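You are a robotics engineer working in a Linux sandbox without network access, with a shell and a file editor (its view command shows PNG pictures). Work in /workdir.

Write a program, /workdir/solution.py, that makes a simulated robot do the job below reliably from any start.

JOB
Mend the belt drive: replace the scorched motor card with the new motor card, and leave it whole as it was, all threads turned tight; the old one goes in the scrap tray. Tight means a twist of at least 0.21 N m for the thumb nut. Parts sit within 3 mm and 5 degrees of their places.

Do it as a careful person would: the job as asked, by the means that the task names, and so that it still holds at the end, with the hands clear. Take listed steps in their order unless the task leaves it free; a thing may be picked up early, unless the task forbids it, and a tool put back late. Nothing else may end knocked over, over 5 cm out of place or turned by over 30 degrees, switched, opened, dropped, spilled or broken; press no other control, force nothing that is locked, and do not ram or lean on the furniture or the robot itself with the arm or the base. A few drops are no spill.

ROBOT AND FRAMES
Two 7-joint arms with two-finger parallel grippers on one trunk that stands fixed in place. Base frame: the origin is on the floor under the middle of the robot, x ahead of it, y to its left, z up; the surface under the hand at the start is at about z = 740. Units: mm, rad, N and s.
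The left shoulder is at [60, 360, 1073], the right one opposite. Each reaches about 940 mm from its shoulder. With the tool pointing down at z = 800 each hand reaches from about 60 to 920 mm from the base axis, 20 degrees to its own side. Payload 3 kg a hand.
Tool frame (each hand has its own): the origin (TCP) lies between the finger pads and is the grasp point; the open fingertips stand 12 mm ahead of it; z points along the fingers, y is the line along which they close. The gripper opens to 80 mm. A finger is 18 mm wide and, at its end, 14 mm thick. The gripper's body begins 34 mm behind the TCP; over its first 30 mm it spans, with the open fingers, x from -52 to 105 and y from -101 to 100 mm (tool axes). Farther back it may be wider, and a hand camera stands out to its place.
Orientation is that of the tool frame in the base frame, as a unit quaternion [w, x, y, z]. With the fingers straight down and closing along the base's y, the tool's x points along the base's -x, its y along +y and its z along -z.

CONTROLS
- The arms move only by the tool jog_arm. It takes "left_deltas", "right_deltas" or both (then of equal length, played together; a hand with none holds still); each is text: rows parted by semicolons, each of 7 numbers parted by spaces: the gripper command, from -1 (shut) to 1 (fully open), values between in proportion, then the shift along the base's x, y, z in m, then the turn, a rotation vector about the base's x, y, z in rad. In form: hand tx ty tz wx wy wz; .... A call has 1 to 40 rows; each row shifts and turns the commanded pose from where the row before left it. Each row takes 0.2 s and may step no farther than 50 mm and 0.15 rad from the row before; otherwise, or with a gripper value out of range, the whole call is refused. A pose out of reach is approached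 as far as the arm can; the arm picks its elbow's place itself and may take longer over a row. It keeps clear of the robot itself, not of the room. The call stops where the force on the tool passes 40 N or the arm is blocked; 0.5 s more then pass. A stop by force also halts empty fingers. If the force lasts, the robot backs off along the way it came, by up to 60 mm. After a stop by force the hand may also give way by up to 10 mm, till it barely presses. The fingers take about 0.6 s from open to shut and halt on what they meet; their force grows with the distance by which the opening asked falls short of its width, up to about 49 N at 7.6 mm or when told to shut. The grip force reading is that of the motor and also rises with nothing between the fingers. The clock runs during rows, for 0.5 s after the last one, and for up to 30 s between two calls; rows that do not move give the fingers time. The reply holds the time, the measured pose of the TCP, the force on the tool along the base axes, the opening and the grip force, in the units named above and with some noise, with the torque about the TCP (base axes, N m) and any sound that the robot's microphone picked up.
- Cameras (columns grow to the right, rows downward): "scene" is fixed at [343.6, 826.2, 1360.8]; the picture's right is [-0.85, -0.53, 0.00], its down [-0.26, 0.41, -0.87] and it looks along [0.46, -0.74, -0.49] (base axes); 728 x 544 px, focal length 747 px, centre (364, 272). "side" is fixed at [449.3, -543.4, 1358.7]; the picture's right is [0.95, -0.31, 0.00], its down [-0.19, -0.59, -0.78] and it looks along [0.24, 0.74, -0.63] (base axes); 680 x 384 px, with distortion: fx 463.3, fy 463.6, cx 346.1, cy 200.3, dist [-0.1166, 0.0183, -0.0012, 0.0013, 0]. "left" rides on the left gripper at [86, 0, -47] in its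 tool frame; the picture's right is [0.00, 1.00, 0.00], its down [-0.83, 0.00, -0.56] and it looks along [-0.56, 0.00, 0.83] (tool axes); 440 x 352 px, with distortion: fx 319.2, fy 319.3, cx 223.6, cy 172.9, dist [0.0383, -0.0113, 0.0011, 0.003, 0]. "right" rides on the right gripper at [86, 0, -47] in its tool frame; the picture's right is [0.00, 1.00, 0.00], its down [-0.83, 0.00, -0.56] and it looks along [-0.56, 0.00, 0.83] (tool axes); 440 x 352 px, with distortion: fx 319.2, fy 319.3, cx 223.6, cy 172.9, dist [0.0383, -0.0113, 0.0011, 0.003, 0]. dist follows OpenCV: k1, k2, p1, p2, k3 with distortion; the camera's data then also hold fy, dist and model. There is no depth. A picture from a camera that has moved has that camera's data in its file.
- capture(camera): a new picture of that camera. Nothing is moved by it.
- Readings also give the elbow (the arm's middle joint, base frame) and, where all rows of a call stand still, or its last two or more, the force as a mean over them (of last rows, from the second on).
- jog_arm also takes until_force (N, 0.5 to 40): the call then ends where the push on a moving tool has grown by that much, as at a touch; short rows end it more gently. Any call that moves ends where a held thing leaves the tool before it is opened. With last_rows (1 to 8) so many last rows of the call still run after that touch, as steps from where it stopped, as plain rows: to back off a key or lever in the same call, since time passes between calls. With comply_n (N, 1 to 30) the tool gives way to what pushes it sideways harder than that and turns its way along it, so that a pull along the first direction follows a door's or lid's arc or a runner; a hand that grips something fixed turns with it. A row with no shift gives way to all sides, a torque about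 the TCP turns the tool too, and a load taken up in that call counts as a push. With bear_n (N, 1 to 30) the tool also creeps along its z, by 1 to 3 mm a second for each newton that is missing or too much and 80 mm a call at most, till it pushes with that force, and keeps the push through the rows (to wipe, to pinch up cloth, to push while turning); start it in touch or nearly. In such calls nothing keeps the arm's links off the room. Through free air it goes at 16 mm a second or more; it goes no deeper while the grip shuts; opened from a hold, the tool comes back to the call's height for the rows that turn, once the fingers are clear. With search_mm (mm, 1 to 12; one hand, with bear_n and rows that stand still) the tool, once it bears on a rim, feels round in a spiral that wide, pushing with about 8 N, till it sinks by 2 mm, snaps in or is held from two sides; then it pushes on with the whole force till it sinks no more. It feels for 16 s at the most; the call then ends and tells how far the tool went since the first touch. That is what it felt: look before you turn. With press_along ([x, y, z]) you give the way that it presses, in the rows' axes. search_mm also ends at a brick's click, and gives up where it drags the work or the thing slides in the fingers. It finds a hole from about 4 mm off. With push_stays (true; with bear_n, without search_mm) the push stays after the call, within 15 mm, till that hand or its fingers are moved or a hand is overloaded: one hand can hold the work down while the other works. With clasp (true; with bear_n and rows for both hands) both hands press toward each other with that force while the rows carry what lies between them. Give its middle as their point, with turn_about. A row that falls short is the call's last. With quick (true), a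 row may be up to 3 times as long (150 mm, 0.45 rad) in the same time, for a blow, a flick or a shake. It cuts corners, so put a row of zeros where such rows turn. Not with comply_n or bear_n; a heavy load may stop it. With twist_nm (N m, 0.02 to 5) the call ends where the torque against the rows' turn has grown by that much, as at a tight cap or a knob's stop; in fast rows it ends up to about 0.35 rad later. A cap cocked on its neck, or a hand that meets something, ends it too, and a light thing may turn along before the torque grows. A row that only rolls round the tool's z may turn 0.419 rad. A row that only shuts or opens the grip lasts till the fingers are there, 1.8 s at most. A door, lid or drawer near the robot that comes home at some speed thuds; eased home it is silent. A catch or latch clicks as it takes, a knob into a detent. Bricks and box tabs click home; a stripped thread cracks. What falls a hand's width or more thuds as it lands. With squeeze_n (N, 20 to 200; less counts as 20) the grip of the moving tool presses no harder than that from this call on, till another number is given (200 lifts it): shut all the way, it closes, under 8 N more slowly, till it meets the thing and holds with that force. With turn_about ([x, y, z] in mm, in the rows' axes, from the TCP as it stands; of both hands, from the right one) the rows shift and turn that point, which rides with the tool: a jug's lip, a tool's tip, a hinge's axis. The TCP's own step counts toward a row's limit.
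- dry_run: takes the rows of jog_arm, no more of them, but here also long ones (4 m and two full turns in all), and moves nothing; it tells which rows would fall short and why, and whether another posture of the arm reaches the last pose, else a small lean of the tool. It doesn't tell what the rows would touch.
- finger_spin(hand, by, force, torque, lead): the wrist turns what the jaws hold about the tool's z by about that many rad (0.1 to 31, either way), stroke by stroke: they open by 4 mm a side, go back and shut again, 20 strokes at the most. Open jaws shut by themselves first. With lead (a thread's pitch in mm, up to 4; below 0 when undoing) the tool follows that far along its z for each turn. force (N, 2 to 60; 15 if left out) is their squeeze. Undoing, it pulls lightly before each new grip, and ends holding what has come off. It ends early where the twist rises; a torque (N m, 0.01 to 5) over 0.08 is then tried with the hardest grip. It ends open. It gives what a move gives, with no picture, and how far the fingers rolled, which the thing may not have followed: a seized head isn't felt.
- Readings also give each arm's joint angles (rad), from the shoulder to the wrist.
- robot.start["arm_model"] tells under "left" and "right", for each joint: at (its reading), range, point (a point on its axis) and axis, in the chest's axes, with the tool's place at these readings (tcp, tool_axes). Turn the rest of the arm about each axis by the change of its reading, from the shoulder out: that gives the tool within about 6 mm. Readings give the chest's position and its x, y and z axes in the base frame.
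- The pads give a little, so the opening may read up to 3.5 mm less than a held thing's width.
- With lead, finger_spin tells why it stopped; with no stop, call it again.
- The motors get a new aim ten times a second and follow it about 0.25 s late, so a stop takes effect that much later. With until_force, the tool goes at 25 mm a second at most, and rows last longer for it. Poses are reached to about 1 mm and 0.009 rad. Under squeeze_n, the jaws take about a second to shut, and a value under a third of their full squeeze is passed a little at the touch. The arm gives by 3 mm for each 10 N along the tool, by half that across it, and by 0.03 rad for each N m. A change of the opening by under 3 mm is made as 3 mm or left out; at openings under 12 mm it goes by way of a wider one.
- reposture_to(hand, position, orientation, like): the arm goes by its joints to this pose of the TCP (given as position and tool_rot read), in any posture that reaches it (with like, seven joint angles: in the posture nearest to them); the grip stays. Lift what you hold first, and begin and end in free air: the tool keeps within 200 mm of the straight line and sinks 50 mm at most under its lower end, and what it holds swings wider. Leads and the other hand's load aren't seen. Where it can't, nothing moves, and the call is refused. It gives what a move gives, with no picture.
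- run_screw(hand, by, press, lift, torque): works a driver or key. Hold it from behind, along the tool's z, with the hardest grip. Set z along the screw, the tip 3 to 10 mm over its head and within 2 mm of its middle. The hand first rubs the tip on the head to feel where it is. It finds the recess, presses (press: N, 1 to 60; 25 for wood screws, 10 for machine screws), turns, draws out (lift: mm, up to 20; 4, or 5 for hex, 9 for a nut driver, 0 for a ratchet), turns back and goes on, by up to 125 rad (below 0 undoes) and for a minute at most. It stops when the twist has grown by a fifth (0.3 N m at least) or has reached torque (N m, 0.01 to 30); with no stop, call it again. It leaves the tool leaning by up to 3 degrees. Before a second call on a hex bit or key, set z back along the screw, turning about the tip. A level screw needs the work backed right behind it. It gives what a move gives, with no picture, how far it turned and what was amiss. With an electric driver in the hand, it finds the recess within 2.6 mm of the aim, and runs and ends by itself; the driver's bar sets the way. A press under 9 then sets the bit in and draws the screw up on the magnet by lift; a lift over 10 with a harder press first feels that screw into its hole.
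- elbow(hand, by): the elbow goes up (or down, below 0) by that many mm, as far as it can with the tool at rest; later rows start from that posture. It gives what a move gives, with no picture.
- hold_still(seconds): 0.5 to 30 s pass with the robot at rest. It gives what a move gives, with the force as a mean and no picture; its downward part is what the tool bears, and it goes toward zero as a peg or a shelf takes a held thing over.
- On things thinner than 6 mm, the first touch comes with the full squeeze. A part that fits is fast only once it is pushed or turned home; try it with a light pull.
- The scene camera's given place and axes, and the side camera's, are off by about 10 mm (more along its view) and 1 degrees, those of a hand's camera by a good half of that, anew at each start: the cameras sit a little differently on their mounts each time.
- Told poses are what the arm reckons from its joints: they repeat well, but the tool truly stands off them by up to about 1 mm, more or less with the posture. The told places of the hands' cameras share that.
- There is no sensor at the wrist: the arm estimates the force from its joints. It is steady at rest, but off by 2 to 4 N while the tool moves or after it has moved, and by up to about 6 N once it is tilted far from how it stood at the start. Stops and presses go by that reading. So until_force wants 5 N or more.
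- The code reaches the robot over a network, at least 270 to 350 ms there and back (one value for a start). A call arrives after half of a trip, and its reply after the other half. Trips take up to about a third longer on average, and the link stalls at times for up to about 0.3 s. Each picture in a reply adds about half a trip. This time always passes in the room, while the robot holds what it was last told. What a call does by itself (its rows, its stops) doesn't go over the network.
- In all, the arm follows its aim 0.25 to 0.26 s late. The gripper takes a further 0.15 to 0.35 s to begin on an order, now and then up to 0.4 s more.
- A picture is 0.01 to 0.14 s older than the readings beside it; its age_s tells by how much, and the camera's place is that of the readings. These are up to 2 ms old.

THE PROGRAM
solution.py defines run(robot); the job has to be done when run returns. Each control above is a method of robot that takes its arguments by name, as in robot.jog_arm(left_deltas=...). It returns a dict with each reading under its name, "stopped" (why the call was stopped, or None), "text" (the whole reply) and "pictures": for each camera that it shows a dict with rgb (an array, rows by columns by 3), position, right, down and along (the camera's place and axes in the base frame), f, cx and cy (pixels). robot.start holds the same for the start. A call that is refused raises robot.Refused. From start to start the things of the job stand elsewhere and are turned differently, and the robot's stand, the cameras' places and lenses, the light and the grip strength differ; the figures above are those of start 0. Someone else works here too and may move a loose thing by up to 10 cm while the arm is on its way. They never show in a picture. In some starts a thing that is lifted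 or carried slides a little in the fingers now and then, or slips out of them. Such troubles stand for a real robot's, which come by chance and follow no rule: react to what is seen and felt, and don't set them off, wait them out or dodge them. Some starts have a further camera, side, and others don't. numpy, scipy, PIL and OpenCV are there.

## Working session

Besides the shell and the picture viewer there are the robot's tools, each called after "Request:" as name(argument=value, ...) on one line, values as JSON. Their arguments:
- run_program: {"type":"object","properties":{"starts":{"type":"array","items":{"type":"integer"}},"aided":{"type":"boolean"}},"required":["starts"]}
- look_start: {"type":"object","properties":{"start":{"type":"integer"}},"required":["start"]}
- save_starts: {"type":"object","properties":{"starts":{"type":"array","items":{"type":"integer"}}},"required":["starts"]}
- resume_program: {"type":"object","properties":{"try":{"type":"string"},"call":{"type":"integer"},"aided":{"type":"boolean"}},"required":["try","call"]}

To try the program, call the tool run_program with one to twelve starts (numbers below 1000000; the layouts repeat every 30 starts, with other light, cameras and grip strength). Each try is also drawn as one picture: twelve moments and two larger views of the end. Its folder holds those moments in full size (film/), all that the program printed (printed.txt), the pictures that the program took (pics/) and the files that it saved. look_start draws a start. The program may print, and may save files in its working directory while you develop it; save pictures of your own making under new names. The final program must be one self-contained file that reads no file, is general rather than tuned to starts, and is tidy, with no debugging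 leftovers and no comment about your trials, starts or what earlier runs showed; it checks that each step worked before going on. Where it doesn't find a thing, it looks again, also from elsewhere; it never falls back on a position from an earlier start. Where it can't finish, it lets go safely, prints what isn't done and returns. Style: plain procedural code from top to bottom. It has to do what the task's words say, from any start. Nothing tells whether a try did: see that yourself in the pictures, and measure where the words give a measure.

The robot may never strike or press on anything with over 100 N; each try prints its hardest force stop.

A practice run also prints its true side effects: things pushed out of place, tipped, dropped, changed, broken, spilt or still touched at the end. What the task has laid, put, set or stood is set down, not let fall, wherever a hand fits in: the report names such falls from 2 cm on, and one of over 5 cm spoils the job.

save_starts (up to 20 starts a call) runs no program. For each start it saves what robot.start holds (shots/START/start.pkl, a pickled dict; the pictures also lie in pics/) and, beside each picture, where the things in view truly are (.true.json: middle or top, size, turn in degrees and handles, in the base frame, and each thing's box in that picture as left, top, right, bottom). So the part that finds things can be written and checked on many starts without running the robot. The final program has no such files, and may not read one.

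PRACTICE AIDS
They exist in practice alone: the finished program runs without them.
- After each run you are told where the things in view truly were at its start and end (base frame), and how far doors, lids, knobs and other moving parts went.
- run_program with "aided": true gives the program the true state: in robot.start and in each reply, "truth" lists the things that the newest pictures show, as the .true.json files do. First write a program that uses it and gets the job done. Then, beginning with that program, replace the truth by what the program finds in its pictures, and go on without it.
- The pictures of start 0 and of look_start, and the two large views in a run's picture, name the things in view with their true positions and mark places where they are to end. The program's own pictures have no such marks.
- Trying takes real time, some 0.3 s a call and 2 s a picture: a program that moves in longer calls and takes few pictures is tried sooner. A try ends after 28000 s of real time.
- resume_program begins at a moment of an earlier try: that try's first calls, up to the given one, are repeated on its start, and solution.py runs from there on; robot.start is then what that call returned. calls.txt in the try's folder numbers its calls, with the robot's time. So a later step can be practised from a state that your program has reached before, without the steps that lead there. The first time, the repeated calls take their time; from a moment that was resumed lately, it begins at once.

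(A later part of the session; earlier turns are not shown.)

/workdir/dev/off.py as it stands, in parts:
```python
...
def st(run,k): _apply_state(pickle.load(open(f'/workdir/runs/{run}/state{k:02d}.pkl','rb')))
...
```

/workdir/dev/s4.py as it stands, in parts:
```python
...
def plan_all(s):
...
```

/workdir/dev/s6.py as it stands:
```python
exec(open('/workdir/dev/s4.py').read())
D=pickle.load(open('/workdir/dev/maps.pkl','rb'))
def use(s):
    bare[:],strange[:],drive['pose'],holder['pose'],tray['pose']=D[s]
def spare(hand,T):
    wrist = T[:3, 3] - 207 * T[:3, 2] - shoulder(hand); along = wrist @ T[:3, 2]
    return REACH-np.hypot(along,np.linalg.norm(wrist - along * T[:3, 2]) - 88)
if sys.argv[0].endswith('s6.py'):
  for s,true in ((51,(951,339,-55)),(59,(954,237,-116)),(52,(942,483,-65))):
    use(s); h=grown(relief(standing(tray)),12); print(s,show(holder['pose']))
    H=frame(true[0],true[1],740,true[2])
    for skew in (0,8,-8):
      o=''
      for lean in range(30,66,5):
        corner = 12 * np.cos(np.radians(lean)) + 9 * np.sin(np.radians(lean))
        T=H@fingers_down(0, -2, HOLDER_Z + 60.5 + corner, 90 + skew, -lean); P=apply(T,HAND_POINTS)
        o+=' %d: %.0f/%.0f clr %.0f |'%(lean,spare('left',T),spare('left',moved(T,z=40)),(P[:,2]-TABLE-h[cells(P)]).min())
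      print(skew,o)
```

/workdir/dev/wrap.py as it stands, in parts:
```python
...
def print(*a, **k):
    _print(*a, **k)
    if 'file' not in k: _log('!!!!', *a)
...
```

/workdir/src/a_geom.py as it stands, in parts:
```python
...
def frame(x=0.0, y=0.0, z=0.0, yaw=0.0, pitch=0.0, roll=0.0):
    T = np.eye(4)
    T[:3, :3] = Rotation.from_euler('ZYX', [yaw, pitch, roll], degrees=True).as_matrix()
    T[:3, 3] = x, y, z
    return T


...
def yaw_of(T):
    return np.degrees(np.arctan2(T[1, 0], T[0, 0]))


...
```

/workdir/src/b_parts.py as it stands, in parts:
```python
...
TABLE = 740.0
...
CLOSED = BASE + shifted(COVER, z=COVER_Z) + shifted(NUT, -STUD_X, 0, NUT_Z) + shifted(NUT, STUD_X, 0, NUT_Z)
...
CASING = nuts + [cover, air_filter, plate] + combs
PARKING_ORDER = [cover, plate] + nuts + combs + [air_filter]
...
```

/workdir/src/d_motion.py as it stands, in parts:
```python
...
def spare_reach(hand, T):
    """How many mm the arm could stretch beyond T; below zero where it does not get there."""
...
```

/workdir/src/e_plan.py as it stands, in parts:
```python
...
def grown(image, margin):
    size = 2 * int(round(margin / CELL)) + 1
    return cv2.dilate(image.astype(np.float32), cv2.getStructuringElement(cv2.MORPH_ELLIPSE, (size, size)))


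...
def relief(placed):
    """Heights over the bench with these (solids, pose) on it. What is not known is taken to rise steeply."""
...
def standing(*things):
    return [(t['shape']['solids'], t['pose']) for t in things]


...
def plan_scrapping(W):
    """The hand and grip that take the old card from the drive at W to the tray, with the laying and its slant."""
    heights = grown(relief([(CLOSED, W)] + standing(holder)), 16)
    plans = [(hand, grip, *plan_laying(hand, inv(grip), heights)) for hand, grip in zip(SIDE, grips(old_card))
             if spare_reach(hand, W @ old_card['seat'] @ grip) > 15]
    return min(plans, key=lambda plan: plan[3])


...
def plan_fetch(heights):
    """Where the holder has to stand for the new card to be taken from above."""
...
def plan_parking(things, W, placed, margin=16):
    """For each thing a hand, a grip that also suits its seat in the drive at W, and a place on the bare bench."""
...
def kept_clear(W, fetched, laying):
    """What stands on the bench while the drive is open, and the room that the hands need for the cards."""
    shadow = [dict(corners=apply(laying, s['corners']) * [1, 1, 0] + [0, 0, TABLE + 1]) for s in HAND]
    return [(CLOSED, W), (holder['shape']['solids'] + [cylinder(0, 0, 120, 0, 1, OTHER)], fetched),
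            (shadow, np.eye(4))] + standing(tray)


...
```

```bash
cd /workdir && grep -h -A1 -E "settle" runs/014_start*/log.txt | cut -c1-170 | head -90
```

```text
#20 44/55 l go<settle<reach_for [739.0, 178.5, 909.6] y-70 l0 e 0.1 0.5 -0.4|-0.1 0.2 0.0 F 1 1 -3 Tz 0.14 w 40.0 0.1 j-49 
#21 45/56 l go<settle<reach_for [739.1, 178.4, 910.0] y-70 l0 e 0.2 0.4 0.0|-0.1 0.2 0.0 F 1 1 -3 Tz 0.13 w 40.0 0.1 j-49 
#22 46/57 l go<settle<reach_for [738.2, 177.7, 911.1] y-70 l0 e -0.7 -0.3 1.1|0.2 -0.1 0.0 F 0 1 -4 Tz -0.01 w 40.0 0.1 j-49 
#23 47/58 l go<settle<reach_for [739.5, 177.3, 909.9] y-70 l0 e 0.6 -0.7 -0.1|0.2 -0.1 0.0 F -1 -0 -3 Tz -0.01 w 40.0 0.2 j-49 
#24 49/60 l feel<reach_for<carry_drive [739.4, 177.8, 887.3] y-70 l0 e -0.1 0.5 -0.7|0.0 -0.0 0.1 F -2 1 -3 Tz 0.16 w 40.0 0.1 j-48 
--
#46 102/154 l go<settle<fetch_holder [834.3, 451.7, 840.4] y-11 l20 e -0.1 0.0 0.5|0.1 -0.4 -0.0 F 1 -0 -2 Tz -0.08 w 54.0 0.1 j-26 
#47 103/155 l go<settle<fetch_holder [834.4, 451.8, 840.1] y-11 l20 e 0.0 0.1 0.2|-0.2 0.1 0.1 F -0 -0 -2 Tz -0.06 w 54.0 0.0 j-26 
#48 105/157 l feel<fetch_holder [834.5, 451.9, 819.2] y-11 l20 e 0.1 0.1 -0.7|0.0 -0.0 -0.0 F 1 1 -2 Tz 0.11 w 54.0 0.0 j-26 
--
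#59 128/184 l go<settle<reach_for [630.7, 198.3, 905.4] y-89 l0 e -0.6 0.7 -0.6|0.0 -0.2 0.2 F 1 -0 -2 Tz 0.11 w 42.1 0.0 j-67 
#60 130/185 l go<settle<reach_for [631.2, 197.3, 906.3] y-89 l0 e -0.1 -0.3 0.3|0.0 -0.2 0.2 F 0 0 -3 Tz 0.01 w 42.1 0.0 j-67 
#61 132/187 l feel<reach_for<undo_nut [631.5, 197.5, 883.6] y-89 l0 e 0.3 0.2 -0.4|-0.0 0.0 0.0 F -1 -0 -2 Tz 0.02 w 42.1 0.1 j-67 
--
#20 41/52 l go<settle<reach_for [761.3, 94.5, 909.4] y-53 l0 e -0.4 0.4 -0.6|0.2 -0.2 -0.4 F 1 0 -0 Tz -0.08 w 40.0 0.0 j-27 
#21 42/53 l go<settle<reach_for [761.9, 94.1, 909.9] y-52 l0 e 0.2 -0.0 -0.1|-0.4 -0.1 0.1 F 1 0 -0 Tz -0.16 w 40.0 0.1 j-27 
#22 43/53 l go<settle<reach_for [762.1, 94.0, 910.3] y-52 l0 e 0.4 -0.1 0.3|-0.2 0.5 0.1 F 1 -0 0 Tz -0.2 w 40.0 0.0 j-27 
#23 44/55 l go<settle<reach_for [762.0, 93.9, 910.3] y-53 l0 e 0.3 -0.2 0.3|0.1 -0.2 -0.4 F -0 1 -0 Tz 0.03 w 40.0 0.0 j-27 
#24 46/57 l feel<reach_for<carry_drive [760.9, 94.1, 887.5] y-53 l0 e -1.1 0.2 -0.5|0.0 -0.0 -0.0 F -1 0 2 Tz -0.11 w 40.0 0.1 j-27 
--
#48 108/168 l go<settle<reach_for [626.1, 114.4, 905.6] y-90 l0 e 0.0 0.3 -0.4|-0.0 -0.2 -0.2 F 0 1 -0 Tz -0.21 w 41.9 0.1 j-61 
#49 110/170 l feel<reach_for<undo_nut [625.8, 114.2, 884.1] y-90 l0 e -0.3 -0.2 0.1|-0.0 -0.0 -0.0 F 0 1 1 Tz 0.02 w 41.9 0.0 j-60 
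--
#20 45/54 l go<settle<reach_for [693.7, 169.2, 909.3] y-134 l0 e -0.6 0.2 -0.7|-0.2 0.2 -0.2 F -0 1 1 Tz 0.02 w 39.9 0.1 j-107 
#21 46/55 l go<settle<reach_for [694.5, 169.1, 911.2] y-133 l0 e 0.2 0.1 1.2|0.3 -0.4 0.2 F 1 1 -0 Tz -0.04 w 39.9 0.0 j-106 
#22 47/56 l go<settle<reach_for [694.6, 168.9, 909.3] y-133 l0 e 0.3 -0.1 -0.7|-0.2 -0.2 0.2 F 0 0 -0 Tz -0.03 w 39.9 0.1 j-107 
#23 49/58 l feel<reach_for<carry_drive [694.6, 168.6, 888.1] y-133 l0 e 0.0 -0.3 0.1|0.1 0.4 -0.0 F -0 0 0 Tz 0.07 w 39.9 0.1 j-106 
--
#45 104/161 l go<settle<fetch_holder [906.4, 215.4, 839.8] y18 l30 e -0.6 0.0 -0.6|0.2 -0.2 -0.1 F -2 -1 0 Tz -0.09 w 54.0 0.1 j39 
#46 105/162 l go<settle<fetch_holder [907.5, 215.5, 841.0] y18 l30 e 0.5 0.1 0.6|0.1 -0.1 -0.1 F -1 2 -1 Tz -0.32 w 54.0 0.0 j39 
#47 106/163 l go<settle<fetch_holder [907.7, 215.6, 839.5] y19 l30 e 0.7 0.2 -0.9|-0.4 0.1 0.5 F -1 2 -1 Tz -0.13 w 54.0 0.0 j39 
#48 108/164 l go<settle<fetch_holder [906.0, 215.5, 840.4] y18 l30 e -1.0 0.1 0.0|0.2 -0.0 -0.1 F -0 1 -2 Tz -0.16 w 54.0 0.2 j39 
#49 110/166 l feel<fetch_holder [906.2, 215.1, 821.2] y18 l30 e 0.2 -0.4 0.8|0.0 0.0 -0.0 F -0 -0 1 Tz -0.06 w 54.0 0.0 j40 
--
#60 135/196 l go<settle<reach_for [631.1, 99.2, 905.3] y-89 l0 e -0.3 0.1 -0.7|0.0 -0.2 -0.0 F 2 0 -1 Tz 0.06 w 42.2 0.1 j-59 
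#61 137/197 l feel<reach_for<undo_nut [631.8, 99.2, 884.8] y-88 l0 e 0.7 0.0 0.8|-0.0 0.0 0.2 F -0 2 -1 Tz -0.05 w 42.2 0.1 j-59 
--
#21 52/67 r go<settle<reach_for [789.0, -49.5, 908.2] y28 l0 e 0.3 -0.4 -1.8|-0.3 -0.2 -0.3 F 0 -2 -2 Tz 0.16 w 40.0 0.2 j-3 
#22 53/68 r go<settle<reach_for [788.5, -48.3, 911.1] y28 l0 e -0.2 0.8 1.1|0.4 0.1 0.2 F 0 -1 -2 Tz 0.02 w 40.0 0.0 j-3 
#23 54/69 r go<settle<reach_for [788.4, -49.3, 909.0] y28 l0 e -0.3 -0.2 -1.0|-0.3 0.1 -0.3 F 0 -0 -1 Tz 0.03 w 40.0 0.0 j-3 
#24 55/70 r go<settle<reach_for [788.9, -49.7, 910.4] y28 l0 e 0.2 -0.6 0.4|-0.1 -0.0 0.1 F 0 -0 -2 Tz 0.03 w 40.0 0.1 j-3 
#25 57/72 r feel<reach_for<carry_drive [788.9, -49.0, 888.2] y28 l0 e 0.0 0.7 0.2|-0.0 0.0 0.2 F -1 -0 -1 Tz 0.18 w 40.0 0.1 j-3 
--
#45 104/173 l go<settle<fetch_holder [872.5, 276.6, 839.9] y-14 l20 e -0.4 1.0 0.0|0.2 0.0 -0.0 F -1 -1 -2 Tz 0.02 w 54.0 0.0 j-17 
#46 105/174 l go<settle<fetch_holder [873.0, 275.1, 839.6] y-14 l20 e 0.1 -0.5 -0.3|-0.1 0.2 0.0 F -1 -2 -2 Tz 0.03 w 54.0 0.1 j-17 
#47 106/175 l go<settle<fetch_holder [873.1, 274.9, 839.9] y-14 l20 e 0.2 -0.7 0.0|-0.1 0.2 0.0 F -1 -1 -2 Tz 0.03 w 54.0 0.1 j-17 
#48 107/176 l go<settle<fetch_holder [872.4, 276.0, 840.1] y-14 l21 e -0.5 0.4 0.2|0.2 -0.6 0.1 F -1 -1 -2 Tz -0.06 w 54.0 0.1 j-17 
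#49 110/177 l feel<fetch_holder [873.0, 275.9, 820.3] y-14 l20 e 0.6 -0.1 0.4|0.0 0.1 -0.1 F -2 -2 -0 Tz 0.07 w 54.0 0.1 j-17 
--
#60 135/211 l go<settle<reach_for [678.4, 117.4, 904.7] y-90 l0 e -0.3 -0.4 -1.3|0.2 -0.0 0.1 F 1 -1 -0 Tz -0.05 w 42.0 0.2 j-67 
#61 136/212 l go<settle<reach_for [678.6, 117.2, 906.0] y-90 l0 e -0.1 -0.6 0.0|0.2 -0.0 0.1 F 0 -1 -0 Tz -0.15 w 42.0 0.1 j-67 
#62 138/212 l go<settle<reach_for [678.8, 118.4, 905.8] y-90 l0 e 0.1 0.6 -0.2|-0.2 0.1 0.1 F 0 -1 -0 Tz -0.16 w 42.0 0.2 j-68 
#63 139/214 l go<settle<reach_for [679.7, 118.1, 906.0] y-91 l0 e 1.0 0.3 0.0|0.0 0.0 -0.2 F -0 -0 -1 Tz -0.07 w 42.0 0.2 j-68 
#64 141/215 l feel<reach_for<undo_nut [679.3, 117.8, 884.2] y-91 l0 e -0.4 -0.3 0.2|0.0 0.0 0.0 F 0 -0 0 Tz -0.02 w 42.0 0.1 j-68 
--
#20 43/54 l go<settle<reach_for [750.1, 129.8, 910.8] y-148 l0 e 0.1 -0.1 0.8|0.1 0.1 -0.3 F -2 -1 -1 Tz 0.08 w 40.2 0.0 j-119 
#21 45/55 l feel<reach_for<carry_drive [750.2, 129.9, 887.4] y-147 l0 e 0.1 0.1 -0.6|0.0 -0.0 0.1 F -1 1 -0 Tz 0.12 w 40.2 0.0 j-118 
--
#44 102/165 l go<settle<fetch_holder [946.5, 241.0, 839.3] y-19 l55 e -0.8 0.4 -0.5|-0.2 0.1 0.1 F -0 3 -1 Tz -0.33 w 53.8 0.1 j-36 
#45 103/166 l go<settle<fetch_holder [947.0, 240.5, 839.9] y-19 l55 e -0.3 -0.1 0.1|0.2 -0.2 0.2 F 0 2 -1 Tz -0.39 w 53.8 0.2 j-36 
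#46 104/167 l go<settle<fetch_holder [947.9, 240.8, 839.9] y-20 l55 e 0.6 0.2 0.1|-0.2 0.1 -0.5 F 1 2 1 Tz -0.3 w 53.8 0.1 j-36 
#47 105/168 l go<settle<fetch_holder [947.0, 239.7, 839.4] y-19 l55 e -0.3 -0.9 -0.4|-0.2 0.1 0.1 F -0 2 0 Tz -0.28 w 53.8 0.2 j-35 
#48 107/169 l feel<fetch_holder [947.1, 240.1, 819.2] y-19 l55 e 0.1 0.4 -0.6|-0.0 0.0 0.0 F -1 4 -1 Tz -0.35 w 53.8 0.1 j-36 
--
#63 133/199 l go<settle<fetch_holder [896.0, 245.3, 840.1] y-20 l20 e 0.2 0.2 0.2|-0.1 0.0 0.0 F 0 1 -1 Tz -0.04 w 53.8 0.0 j-17 
#64 135/201 l feel<fetch_holder [895.7, 245.6, 819.4] y-20 l20 e -0.3 0.3 -0.5|0.0 0.1 -0.0 F 1 1 -1 Tz -0.01 w 53.8 0.0 j-17 
--
#75 160/230 l go<settle<reach_for [670.7, 99.1, 904.5] y-90 l0 e -0.5 0.2 -1.5|-0.0 -0.2 -0.1 F -2 -0 -1 Tz 0.19 w 42.1 0.1 j-63 
#76 161/231 l go<settle<reach_for [671.8, 99.9, 907.1] y-90 l0 e 0.6 1.0 1.1|-0.2 0.2 -0.1 F -2 0 -2 Tz 0.18 w 42.1 0.1 j-63 
#77 162/232 l go<settle<reach_for [671.0, 98.4, 905.4] y-90 l0 e -0.2 -0.5 -0.6|-0.0 -0.2 0.0 F -2 0 -1 Tz 0.14 w 42.1 0.0 j-62 
#78 163/233 l go<settle<reach_for [671.1, 98.5, 905.6] y-90 l0 e -0.1 -0.4 -0.4|-0.1 -0.1 -0.1 F -3 0 -1 Tz 0.14 w 42.1 0.1 j-62 
#79 165/235 l feel<reach_for<undo_nut [671.2, 98.4, 884.5] y-90 l0 e 0.1 -0.1 0.5|-0.0 -0.0 0.0 F 1 2 0 Tz 0.0 w 42.1 0.1 j-62 
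```

```bash
cd /workdir && cat dev/off.py dev/s8.py dev/s7.py; sed -n '/STEP 1/,/STEP 3/p' runs/014_start0/log.txt | cut -c1-200
```

```text
exec(open('/workdir/dev/s4.py').read())
_w=open('/workdir/dev/wrap.py').read(); exec(_w[_w.index('def _apply_state'):_w.index('def _restore')])
def st(run,k): _apply_state(pickle.load(open(f'/workdir/runs/{run}/state{k:02d}.pkl','rb')))
def pv(run,n,mask=True):
    p=pickle.load(open(f'/workdir/runs/{run}/p{n:03d}.pkl','rb')); _apply_state(p['state'])
    v=make_view(p['hand'],p['pic'],p['opening'],held[p['hand']] if mask else None); v['p']=p['pic']; v['rec']=p; return v
exec(open('/workdir/dev/off.py').read())
st('014_start52',1)
print(show(drive['pose']),show(holder['pose']),show(tray['pose']))
ground = (grown(~bare, 12) == 0) & (grown(relief(standing(holder, tray)), 20) == 0)
outline = lattice(BASE, 8)
for y in range(120,320,20):
    for x in range(560,780,8):
        W=frame(x,y,TABLE,-90)
        if ground[cells(apply(W, outline))].all():
            F=plan_fetch(grown(relief([(CLOSED, W)] + standing(tray)), 16)); sc=plan_scrapping(W)
            print(x,y,F is not None,plan_carry(drive['pose'], W, standing(holder, tray)) is not None,sc[0],sc[3], F is not None and sc[2] is not None and bool(plan_parking(PARKING_ORDER, W, kept_clear(W, F, sc[2])))); break
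exec(open('/workdir/dev/s6.py').read())
ims=[]
for s in D:
    use(s); ims.append(plan_all(s)); sys.stdout.flush()
save(ims,3)
==== STEP 1 set_up  t=32 call=16
   work spot (632.0 120.0 740.0|-90.0 0.0 0.0)
#17 40/51 l go<travel<inspect [739.5, 178.4, 978.7] y-70 l0 e 0.2 -0.1 0.7|0.2 -0.1 0.1 F -0 -0 -2 Tz 0.08 w 79.9 0.1 j-50 
#18 PIC 8 left inspect<reach_for<carry_drive
   recognise drive True (738.9 178.0 740.0|-69.9 0.0 0.0) edge 0.96 like 0.79 share 0.72
     TRUE drive chassis [739.0, 178.0, 810.0] -71.0 0 [740.0, 881.0]
#19 42/54 l go<reach_for<carry_drive [738.5, 177.2, 947.4] y-70 l0 e -0.4 -0.8 -0.6|0.2 -0.1 0.0 F -2 1 -2 Tz -0.07 w 40.0 0.1 j-49 
#20 44/55 l go<settle<reach_for [739.0, 178.5, 909.6] y-70 l0 e 0.1 0.5 -0.4|-0.1 0.2 0.0 F 1 1 -3 Tz 0.14 w 40.0 0.1 j-49 
#21 45/56 l go<settle<reach_for [739.1, 178.4, 910.0] y-70 l0 e 0.2 0.4 0.0|-0.1 0.2 0.0 F 1 1 -3 Tz 0.13 w 40.0 0.1 j-49 
#22 46/57 l go<settle<reach_for [738.2, 177.7, 911.1] y-70 l0 e -0.7 -0.3 1.1|0.2 -0.1 0.0 F 0 1 -4 Tz -0.01 w 40.0 0.1 j-49 
#23 47/58 l go<settle<reach_for [739.5, 177.3, 909.9] y-70 l0 e 0.6 -0.7 -0.1|0.2 -0.1 0.0 F -1 -0 -3 Tz -0.01 w 40.0 0.2 j-49 
#24 49/60 l feel<reach_for<carry_drive [739.4, 177.8, 887.3] y-70 l0 e -0.1 0.5 -0.7|0.0 -0.0 0.1 F -2 1 -3 Tz 0.16 w 40.0 0.1 j-48 
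#25 51/63 l set_jaws<grasp<carry_drive [739.6, 178.0, 887.5] y-70 l0 e 0.2 0.2 0.2|0.0 0.0 -0.6 F -1 1 -3 Tz -0.18 w 13.8 49.4 j-49 
   took drive (738.9 178.0 740.0|-69.9 0.0 0.0) [-0.15  0.   -0.5   0.    0.    0.  ]
#26 52/70 l go<carry_drive<set_up [738.9, 177.8, 887.8] y-71 l0 e -0.7 -0.2 -10.7|0.0 0.0 -0.3 F 4 -1 -22 Tz -0.26 w 13.8 48.8 j-49 
#27 55/81 l go<carry_drive<set_up [739.6, 177.0, 908.7] y-70 l0 e 0.7 -0.8 10.2|-0.5 0.2 0.6 F -2 -0 -32 Tz -0.1 w 13.8 48.9 j-49 
#28 59/98 l go<carry_drive<set_up [632.0, 120.5, 897.3] y-90 l0 e 0.0 0.5 1.8|0.1 -0.1 0.2 F 1 -2 -30 Tz 0.0 w 13.8 49.4 j-59 
#29 62/112 l feel<set_drive_down<carry_drive [631.8, 120.3, 887.4] y-90 l0 e -0.2 -0.2 22.1|0.1 0.1 0.0 F -0 -1 -28 Tz 0.04 w 13.8 49.2 j-58 ['stopped in row 13 (left hand): FORCE, as far along as t']
#30 65/117 l set_jaws<let_go<set_drive_down [631.9, 121.4, 884.4] y-90 l0 e 0.1 1.1 -3.0|0.0 -0.3 -0.0 F -2 1 -2 Tz -0.05 w 40.0 0.0 j-58 
#31 66/119 l go<let_go<set_drive_down [631.7, 121.7, 923.8] y-90 l0 e -0.2 0.3 -0.6|-0.0 0.0 0.0 F 1 -0 -3 Tz -0.23 w 40.0 0.0 j-60 
#32 67/120 l go<travel<inspect [631.4, 121.8, 930.2] y-90 l0 e -0.3 0.1 0.2|-0.0 0.0 0.0 F -0 0 -2 Tz -0.15 w 40.0 0.0 j-60 
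#33 71/123 l go<travel<inspect [611.4, 128.6, 975.9] y-23 l10 e 0.1 -0.5 0.4|-0.1 -0.0 -0.3 F -2 1 -4 Tz -0.09 w 79.9 0.1 j3 
#34 PIC 9 left inspect<look_over<carry_drive
   recognise drive True (632.0 120.7 740.0|-88.8 0.0 0.0) edge 0.97 like 0.78 share 1.00
     TRUE drive chassis [632.0, 121.0, 810.0] -90.0 0 [740.0, 881.0]
#35 75/128 l go<travel<travel [400.1, 520.2, 1099.5] y0 l0 e 0.1 0.2 -0.5|-0.5 -0.0 -0.0 F 0 0 -3 Tz -0.03 w 79.9 0.0 j-19 
#36 79/131 r go<travel<calibrate_camera [614.3, 106.2, 975.1] y40 l10 e -0.7 -0.3 -0.4|-0.2 -0.1 0.2 F -0 -0 -3 Tz 0.14 w 79.9 0.1 j3 
#37 PIC 10 right calibrate_camera<set_up
#38 83/136 r go<travel<calibrate_camera [613.3, 132.3, 976.3] y-30 l10 e 0.5 0.5 0.8|-0.0 -0.1 -0.3 F -0 1 -0 Tz 0.27 w 79.9 0.1 j67 
#39 PIC 11 right calibrate_camera<set_up
#40 88/141 r go<travel<calibrate_camera [639.5, 99.1, 974.8] y110 l10 e -0.1 -0.8 -0.7|-0.1 0.3 0.1 F -1 1 -1 Tz 0.06 w 79.9 0.0 j-61 
#41 PIC 12 right calibrate_camera<set_up
   calibrate (-0.9 3.5 3.2|-0.5 0.3 -0.2) (632.8 120.5 740.0|-89.3 0.0 0.0) 0.96
==== STEP 2 fetch_holder  t=88 call=41
#42 93/146 r go<travel<travel [399.4, -519.9, 1099.8] y-0 l0 e -0.6 0.1 -0.2|0.0 0.1 -0.2 F -1 1 -1 Tz 0.15 w 79.9 0.0 j-18 
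#43 97/150 l go<travel<inspect [787.0, 449.6, 960.6] y7 l5 e 0.2 0.8 0.7|0.4 0.2 0.1 F -0 -0 -2 Tz 0.0 w 79.9 0.0 j-1 
#44 PIC 13 left inspect<look_over<fetch_holder
   recognise card holder True (836.3 451.3 740.0|-101.3 0.0 0.0) edge 0.90 like 0.71 share 1.00
     TRUE card holder [836.0, 451.0, 752.0] -102.0 0 [740.0, 764.0]
#45 101/153 l go<travel<fetch_holder [834.3, 450.9, 849.6] y-11 l20 e -0.1 -0.8 -0.3|-0.2 0.0 0.1 F 0 1 -2 Tz -0.01 w 54.0 0.0 j-26 
#46 102/154 l go<settle<fetch_holder [834.3, 451.7, 840.4] y-11 l20 e -0.1 0.0 0.5|0.1 -0.4 -0.0 F 1 -0 -2 Tz -0.08 w 54.0 0.1 j-26 
#47 103/155 l go<settle<fetch_holder [834.4, 451.8, 840.1] y-11 l20 e 0.0 0.1 0.2|-0.2 0.1 0.1 F -0 -0 -2 Tz -0.06 w 54.0 0.0 j-26 
#48 105/157 l feel<fetch_holder [834.5, 451.9, 819.2] y-11 l20 e 0.1 0.1 -0.7|0.0 -0.0 -0.0 F 1 1 -2 Tz 0.11 w 54.0 0.0 j-26 
#49 108/159 l set_jaws<fetch_holder [834.6, 451.9, 819.5] y-11 l20 e 0.1 0.0 0.3|0.0 0.0 0.0 F 1 1 -2 Tz 0.07 w 31.1 48.6 j-26 
#50 110/163 l go<fetch_holder [804.9, 449.5, 820.3] y-11 l20 e 0.5 -0.2 0.4|0.3 -0.2 0.2 F 2 -0 -1 Tz -0.14 w 31.1 49.7 j-27 
#51 111/165 l set_jaws<fetch_holder [804.7, 449.6, 820.2] y-11 l20 e -0.2 0.1 -0.1|0.0 0.1 -0.0 F -1 -1 -2 Tz -0.16 w 54.0 0.0 j-27 
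#52 113/166 l go<fetch_holder [804.2, 449.5, 849.5] y-11 l20 e -0.5 -0.1 -0.7|0.0 -0.0 -0.0 F 0 -1 -4 Tz -0.18 w 54.0 0.1 j-27 
#53 115/168 l go<travel<inspect [803.7, 449.8, 930.3] y-11 l20 e -0.5 0.3 0.7|-0.0 -0.0 0.0 F -1 -0 -1 Tz -0.21 w 54.0 0.0 j-25 
#54 118/171 l go<travel<inspect [772.9, 445.2, 963.8] y7 l10 e 0.8 -0.0 0.2|-0.2 0.1 -0.1 F -1 1 -4 Tz -0.04 w 79.9 0.0 j-1 
#55 PIC 14 left inspect<look_over<fetch_holder
   recognise card holder True (807.4 449.7 740.0|-101.0 0.0 0.0) edge 0.80 like 0.69 share 1.00
     TRUE card holder [808.0, 450.0, 752.0] -102.0 0 [740.0, 764.0]
==== STEP 3 allot_parking  t=118 call=55
```

```bash
cd /workdir && python dev/s8.py; cat dev/s6.py; cat dev/s4.py | head -60; ls shots/22 shots/22/pics 2>/dev/null
```

```text
[822.12 256.01 740.  ] [-119.69    0.      0.  ] [943.47 480.69 740.  ] [-65.41   0.     0.  ] [810.73  22.02 740.  ] [-166.46    0.      0.  ]
680 180 True True left 90 False
680 200 True True left 16 False
680 220 False True left 8 False
680 240 False True left 0 False
680 260 False True left 0 False
680 280 False True left 0 False
672 300 False True left 0 False
exec(open('/workdir/dev/s4.py').read())
D=pickle.load(open('/workdir/dev/maps.pkl','rb'))
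def use(s):
    bare[:],strange[:],drive['pose'],holder['pose'],tray['pose']=D[s]
def spare(hand,T):
    wrist = T[:3, 3] - 207 * T[:3, 2] - shoulder(hand); along = wrist @ T[:3, 2]
    return REACH-np.hypot(along,np.linalg.norm(wrist - along * T[:3, 2]) - 88)
if sys.argv[0].endswith('s6.py'):
  for s,true in ((51,(951,339,-55)),(59,(954,237,-116)),(52,(942,483,-65))):
    use(s); h=grown(relief(standing(tray)),12); print(s,show(holder['pose']))
    H=frame(true[0],true[1],740,true[2])
    for skew in (0,8,-8):
      o=''
      for lean in range(30,66,5):
        corner = 12 * np.cos(np.radians(lean)) + 9 * np.sin(np.radians(lean))
        T=H@fingers_down(0, -2, HOLDER_Z + 60.5 + corner, 90 + skew, -lean); P=apply(T,HAND_POINTS)
        o+=' %d: %.0f/%.0f clr %.0f |'%(lean,spare('left',T),spare('left',moved(T,z=40)),(P[:,2]-TABLE-h[cells(P)]).min())
      print(skew,o)
exec(open('/workdir/dev/s3.py').read())
def poly(im,solids,T,col):
    for s in solids:
        p=apply(T,s['corners']); q=(p[:,:2]-GRID[0,0,:2])/CELL*2
        cv2.polylines(im,[cv2.convexHull(np.round(q[:,::-1]).astype('i4'))],True,col,1)
def plan_all(s):
    t0=time.time()
    try: W=plan_work_spot()
    except Setback as e: print(s,e); W=None
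    h=relief(standing(holder,tray)); im=np.stack([h*.9,bare*90+h*0,h*.9],-1).astype('u1'); im=cv2.resize(im,None,fx=2,fy=2,interpolation=cv2.INTER_NEAREST)
    poly(im,BASE,drive['pose'],(100,100,255))
    if W is not None:
        t1=time.time()-t0
        F=plan_fetch(grown(relief([(CLOSED,W)]+standing(tray)),12)); pinch=None if F is holder["pose"] else pinch_on_tab()
        lh,_,L,slant=plan_scrapping(W)
        sp32=plan_parking(PARKING_ORDER,W,kept_clear(W,F,L),32); sp=sp32 or plan_parking(PARKING_ORDER,W,kept_clear(W,F,L))
        print(s,'W',W[:2,3],round(yaw_of(W)),'via',len(plan_carry(drive['pose'],W,standing(holder,tray)))-1,'drag %.0f'%gap(F,holder['pose'])[0],None if pinch is None else '%.0f'%np.linalg.norm(attitude('left',pinch)[0]),'slant',slant,lh,bool(sp32),''.join(p[0][0] for p in sp or []),'%.1fs'%t1)
        poly(im,BASE,W,(255,255,255)); poly(im,HOLDER[:1],F,(0,255,255)); poly(im,HAND[:2],L,(255,128,0))
        if pinch is not None: poly(im,HAND[:2],F@pinch,(0,128,255))
        for t,(hh,g,T) in zip(PARKING_ORDER,sp or []): poly(im,t['shape']['solids'][:1],T,(255,255,0) if hh=='left' else (255,0,0))
    im=np.ascontiguousarray(im[::-1,::-1][60:350,40:740]); cv2.putText(im,str(s),(5,20),0,.7,(255,255,255),2)
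    return im
if sys.argv[0].endswith('s4.py'):
  ims=[]
  for s in (31,32,33,34,35,37,38,41,42,51,52,59):
    run=f'013_start{s}'; bare[:]=0; strange[:]=0
    V=[lp(run,n) for n in (1,2,3,4)]
    drive['pose']=seek(V,Mc,[STEEL],840,9000)[0]; holder['pose']=seek(V,Mh,[BLUE],780,1500)[0]; tray['pose']=seek(V,Mt,[RED],752,6000)[0]
    for v in V: chart(v,[drive,holder,tray])
    ims.append(plan_all(s))
  save(ims,3)
shots/22:
pics
start.pkl

shots/22/pics:
000_left.json
000_left.png
000_left.true.json
000_right.json
000_right.png
000_right.true.json
000_scene.json
000_scene.png
000_scene.true.json
000_side.json
000_side.png
000_side.true.json
```

```bash
cd /workdir && cat > dev/s9.py <<'E'
exec(open('/workdir/dev/off.py').read())
st('014_start52',1)
im=plan_all(22)
a=cv2.resize(im,None,fx=1.5,fy=1.5)
b=cv2.imread('shots/22/pics/000_scene.png')[:,:,::-1]
H=max(a.shape[0],b.shape[0]); pad=lambda x:np.pad(x,((0,H-x.shape[0]),(0,0),(0,0)))
cv2.imwrite('v/a.png',np.concatenate([pad(a),pad(b)],1)[:,:,::-1])
E
python dev/s9.py
```

```text
22 there is no room on the bench to work on the drive
```

View /workdir/v/a.png

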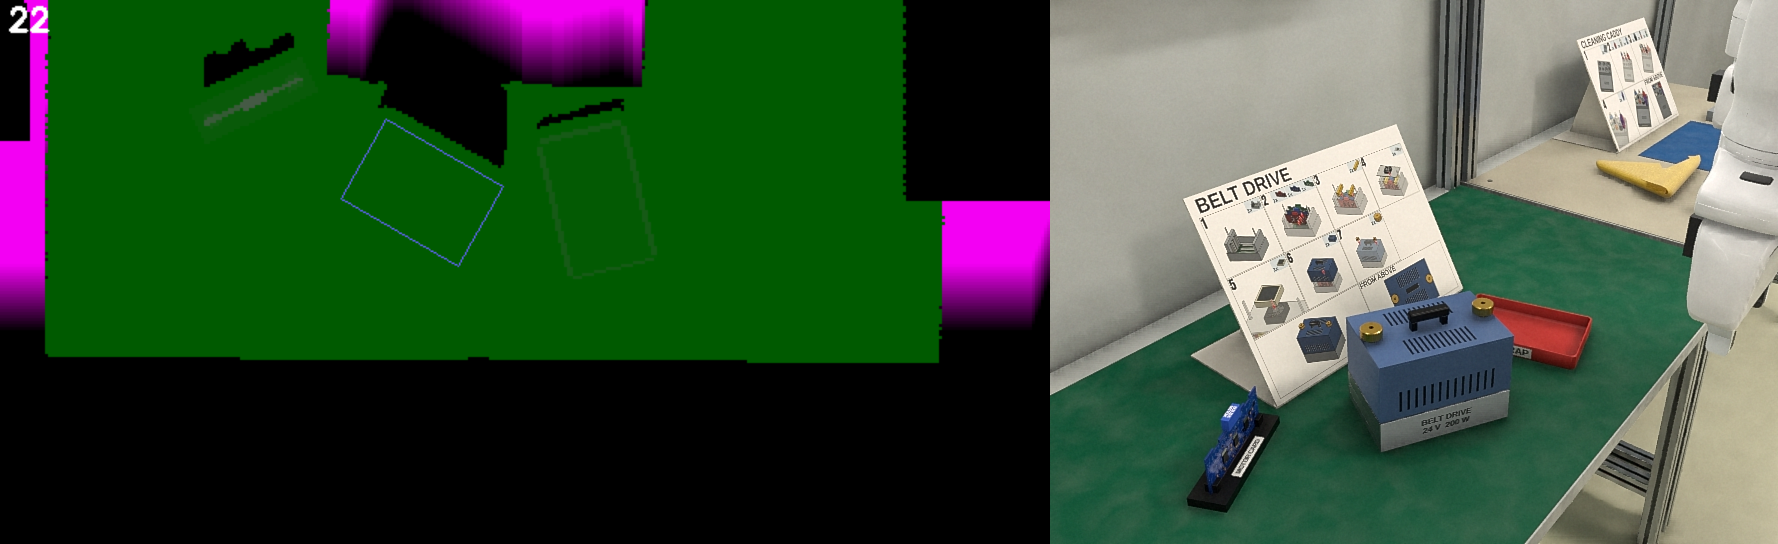

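```bash
cd /workdir && cat > dev/s9.py <<'E'
exec(open('/workdir/dev/off.py').read())
st('014_start52',1)
for x,y,yaw in ((680,200,-90),(680,220,-90),(680,240,-90),(700,220,-110),(700,220,-70),(680,560,-90)):
    W=frame(x,y,TABLE,yaw)
    Fs=[plan_fetch(grown(relief([(CLOSED, W)] + standing(tray)), m)) for m in (16,12,8,4)]; sc=plan_scrapping(W)
    print(x,y,yaw,[None if F is None else F[:2,3] for F in Fs],sc[0],sc[3],[round(spare_reach('left',W@t['seat']@t['grip'])) for t in CASING+[new_card]])
    F=next((F for F in Fs if F is not None),None)
    if F is not None and sc[2] is not None:
        for n in range(1,8):
            P=plan_parking(PARKING_ORDER[:n], W, kept_clear(W, F, sc[2]))
            print('   ',PARKING_ORDER[n-1]['name'],P and (P[-1][0],P[-1][2][:2,3],round(yaw_of(P[-1][2]))))
E
python dev/s9.py
```

```text
680 200 -90 [array([815.29, 459.03]), array([815.29, 459.03]), array([815.29, 459.03]), array([815.29, 459.03])] left 16 [170, 132, 155, 156, 155, 244, 221, 144]
    cover ('left', array([680., 576.]), -90)
    fan plate None
    thumb nut None
    thumb nut None
    card comb None
    card comb None
    air filter None
680 220 -90 [None, None, None, None] left 8 [173, 139, 160, 160, 160, 248, 228, 150]
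680 240 -90 [None, None, None, None] left 0 [174, 145, 164, 164, 164, 251, 234, 155]
700 220 -110 [None, None, None, None] left 16 [126, 146, 140, 141, 141, 214, 226, 143]
700 220 -70 [None, None, None, array([815.29, 459.03])] left 8 [178, 96, 140, 141, 141, 233, 183, 119]
    cover ('left', array([680., 576.]), -90)
    fan plate None
    thumb nut None
    thumb nut None
    card comb None
    card comb None
    air filter None
680 560 -90 [None, array([812.47, 372.35]), array([820.17, 378.72]), array([820.17, 378.72])] left 0 [117, 164, 144, 145, 144, -1000, 235, 152]
    cover None
    fan plate None
    thumb nut None
    thumb nut None
    card comb None
    card comb None
    air filter None
```

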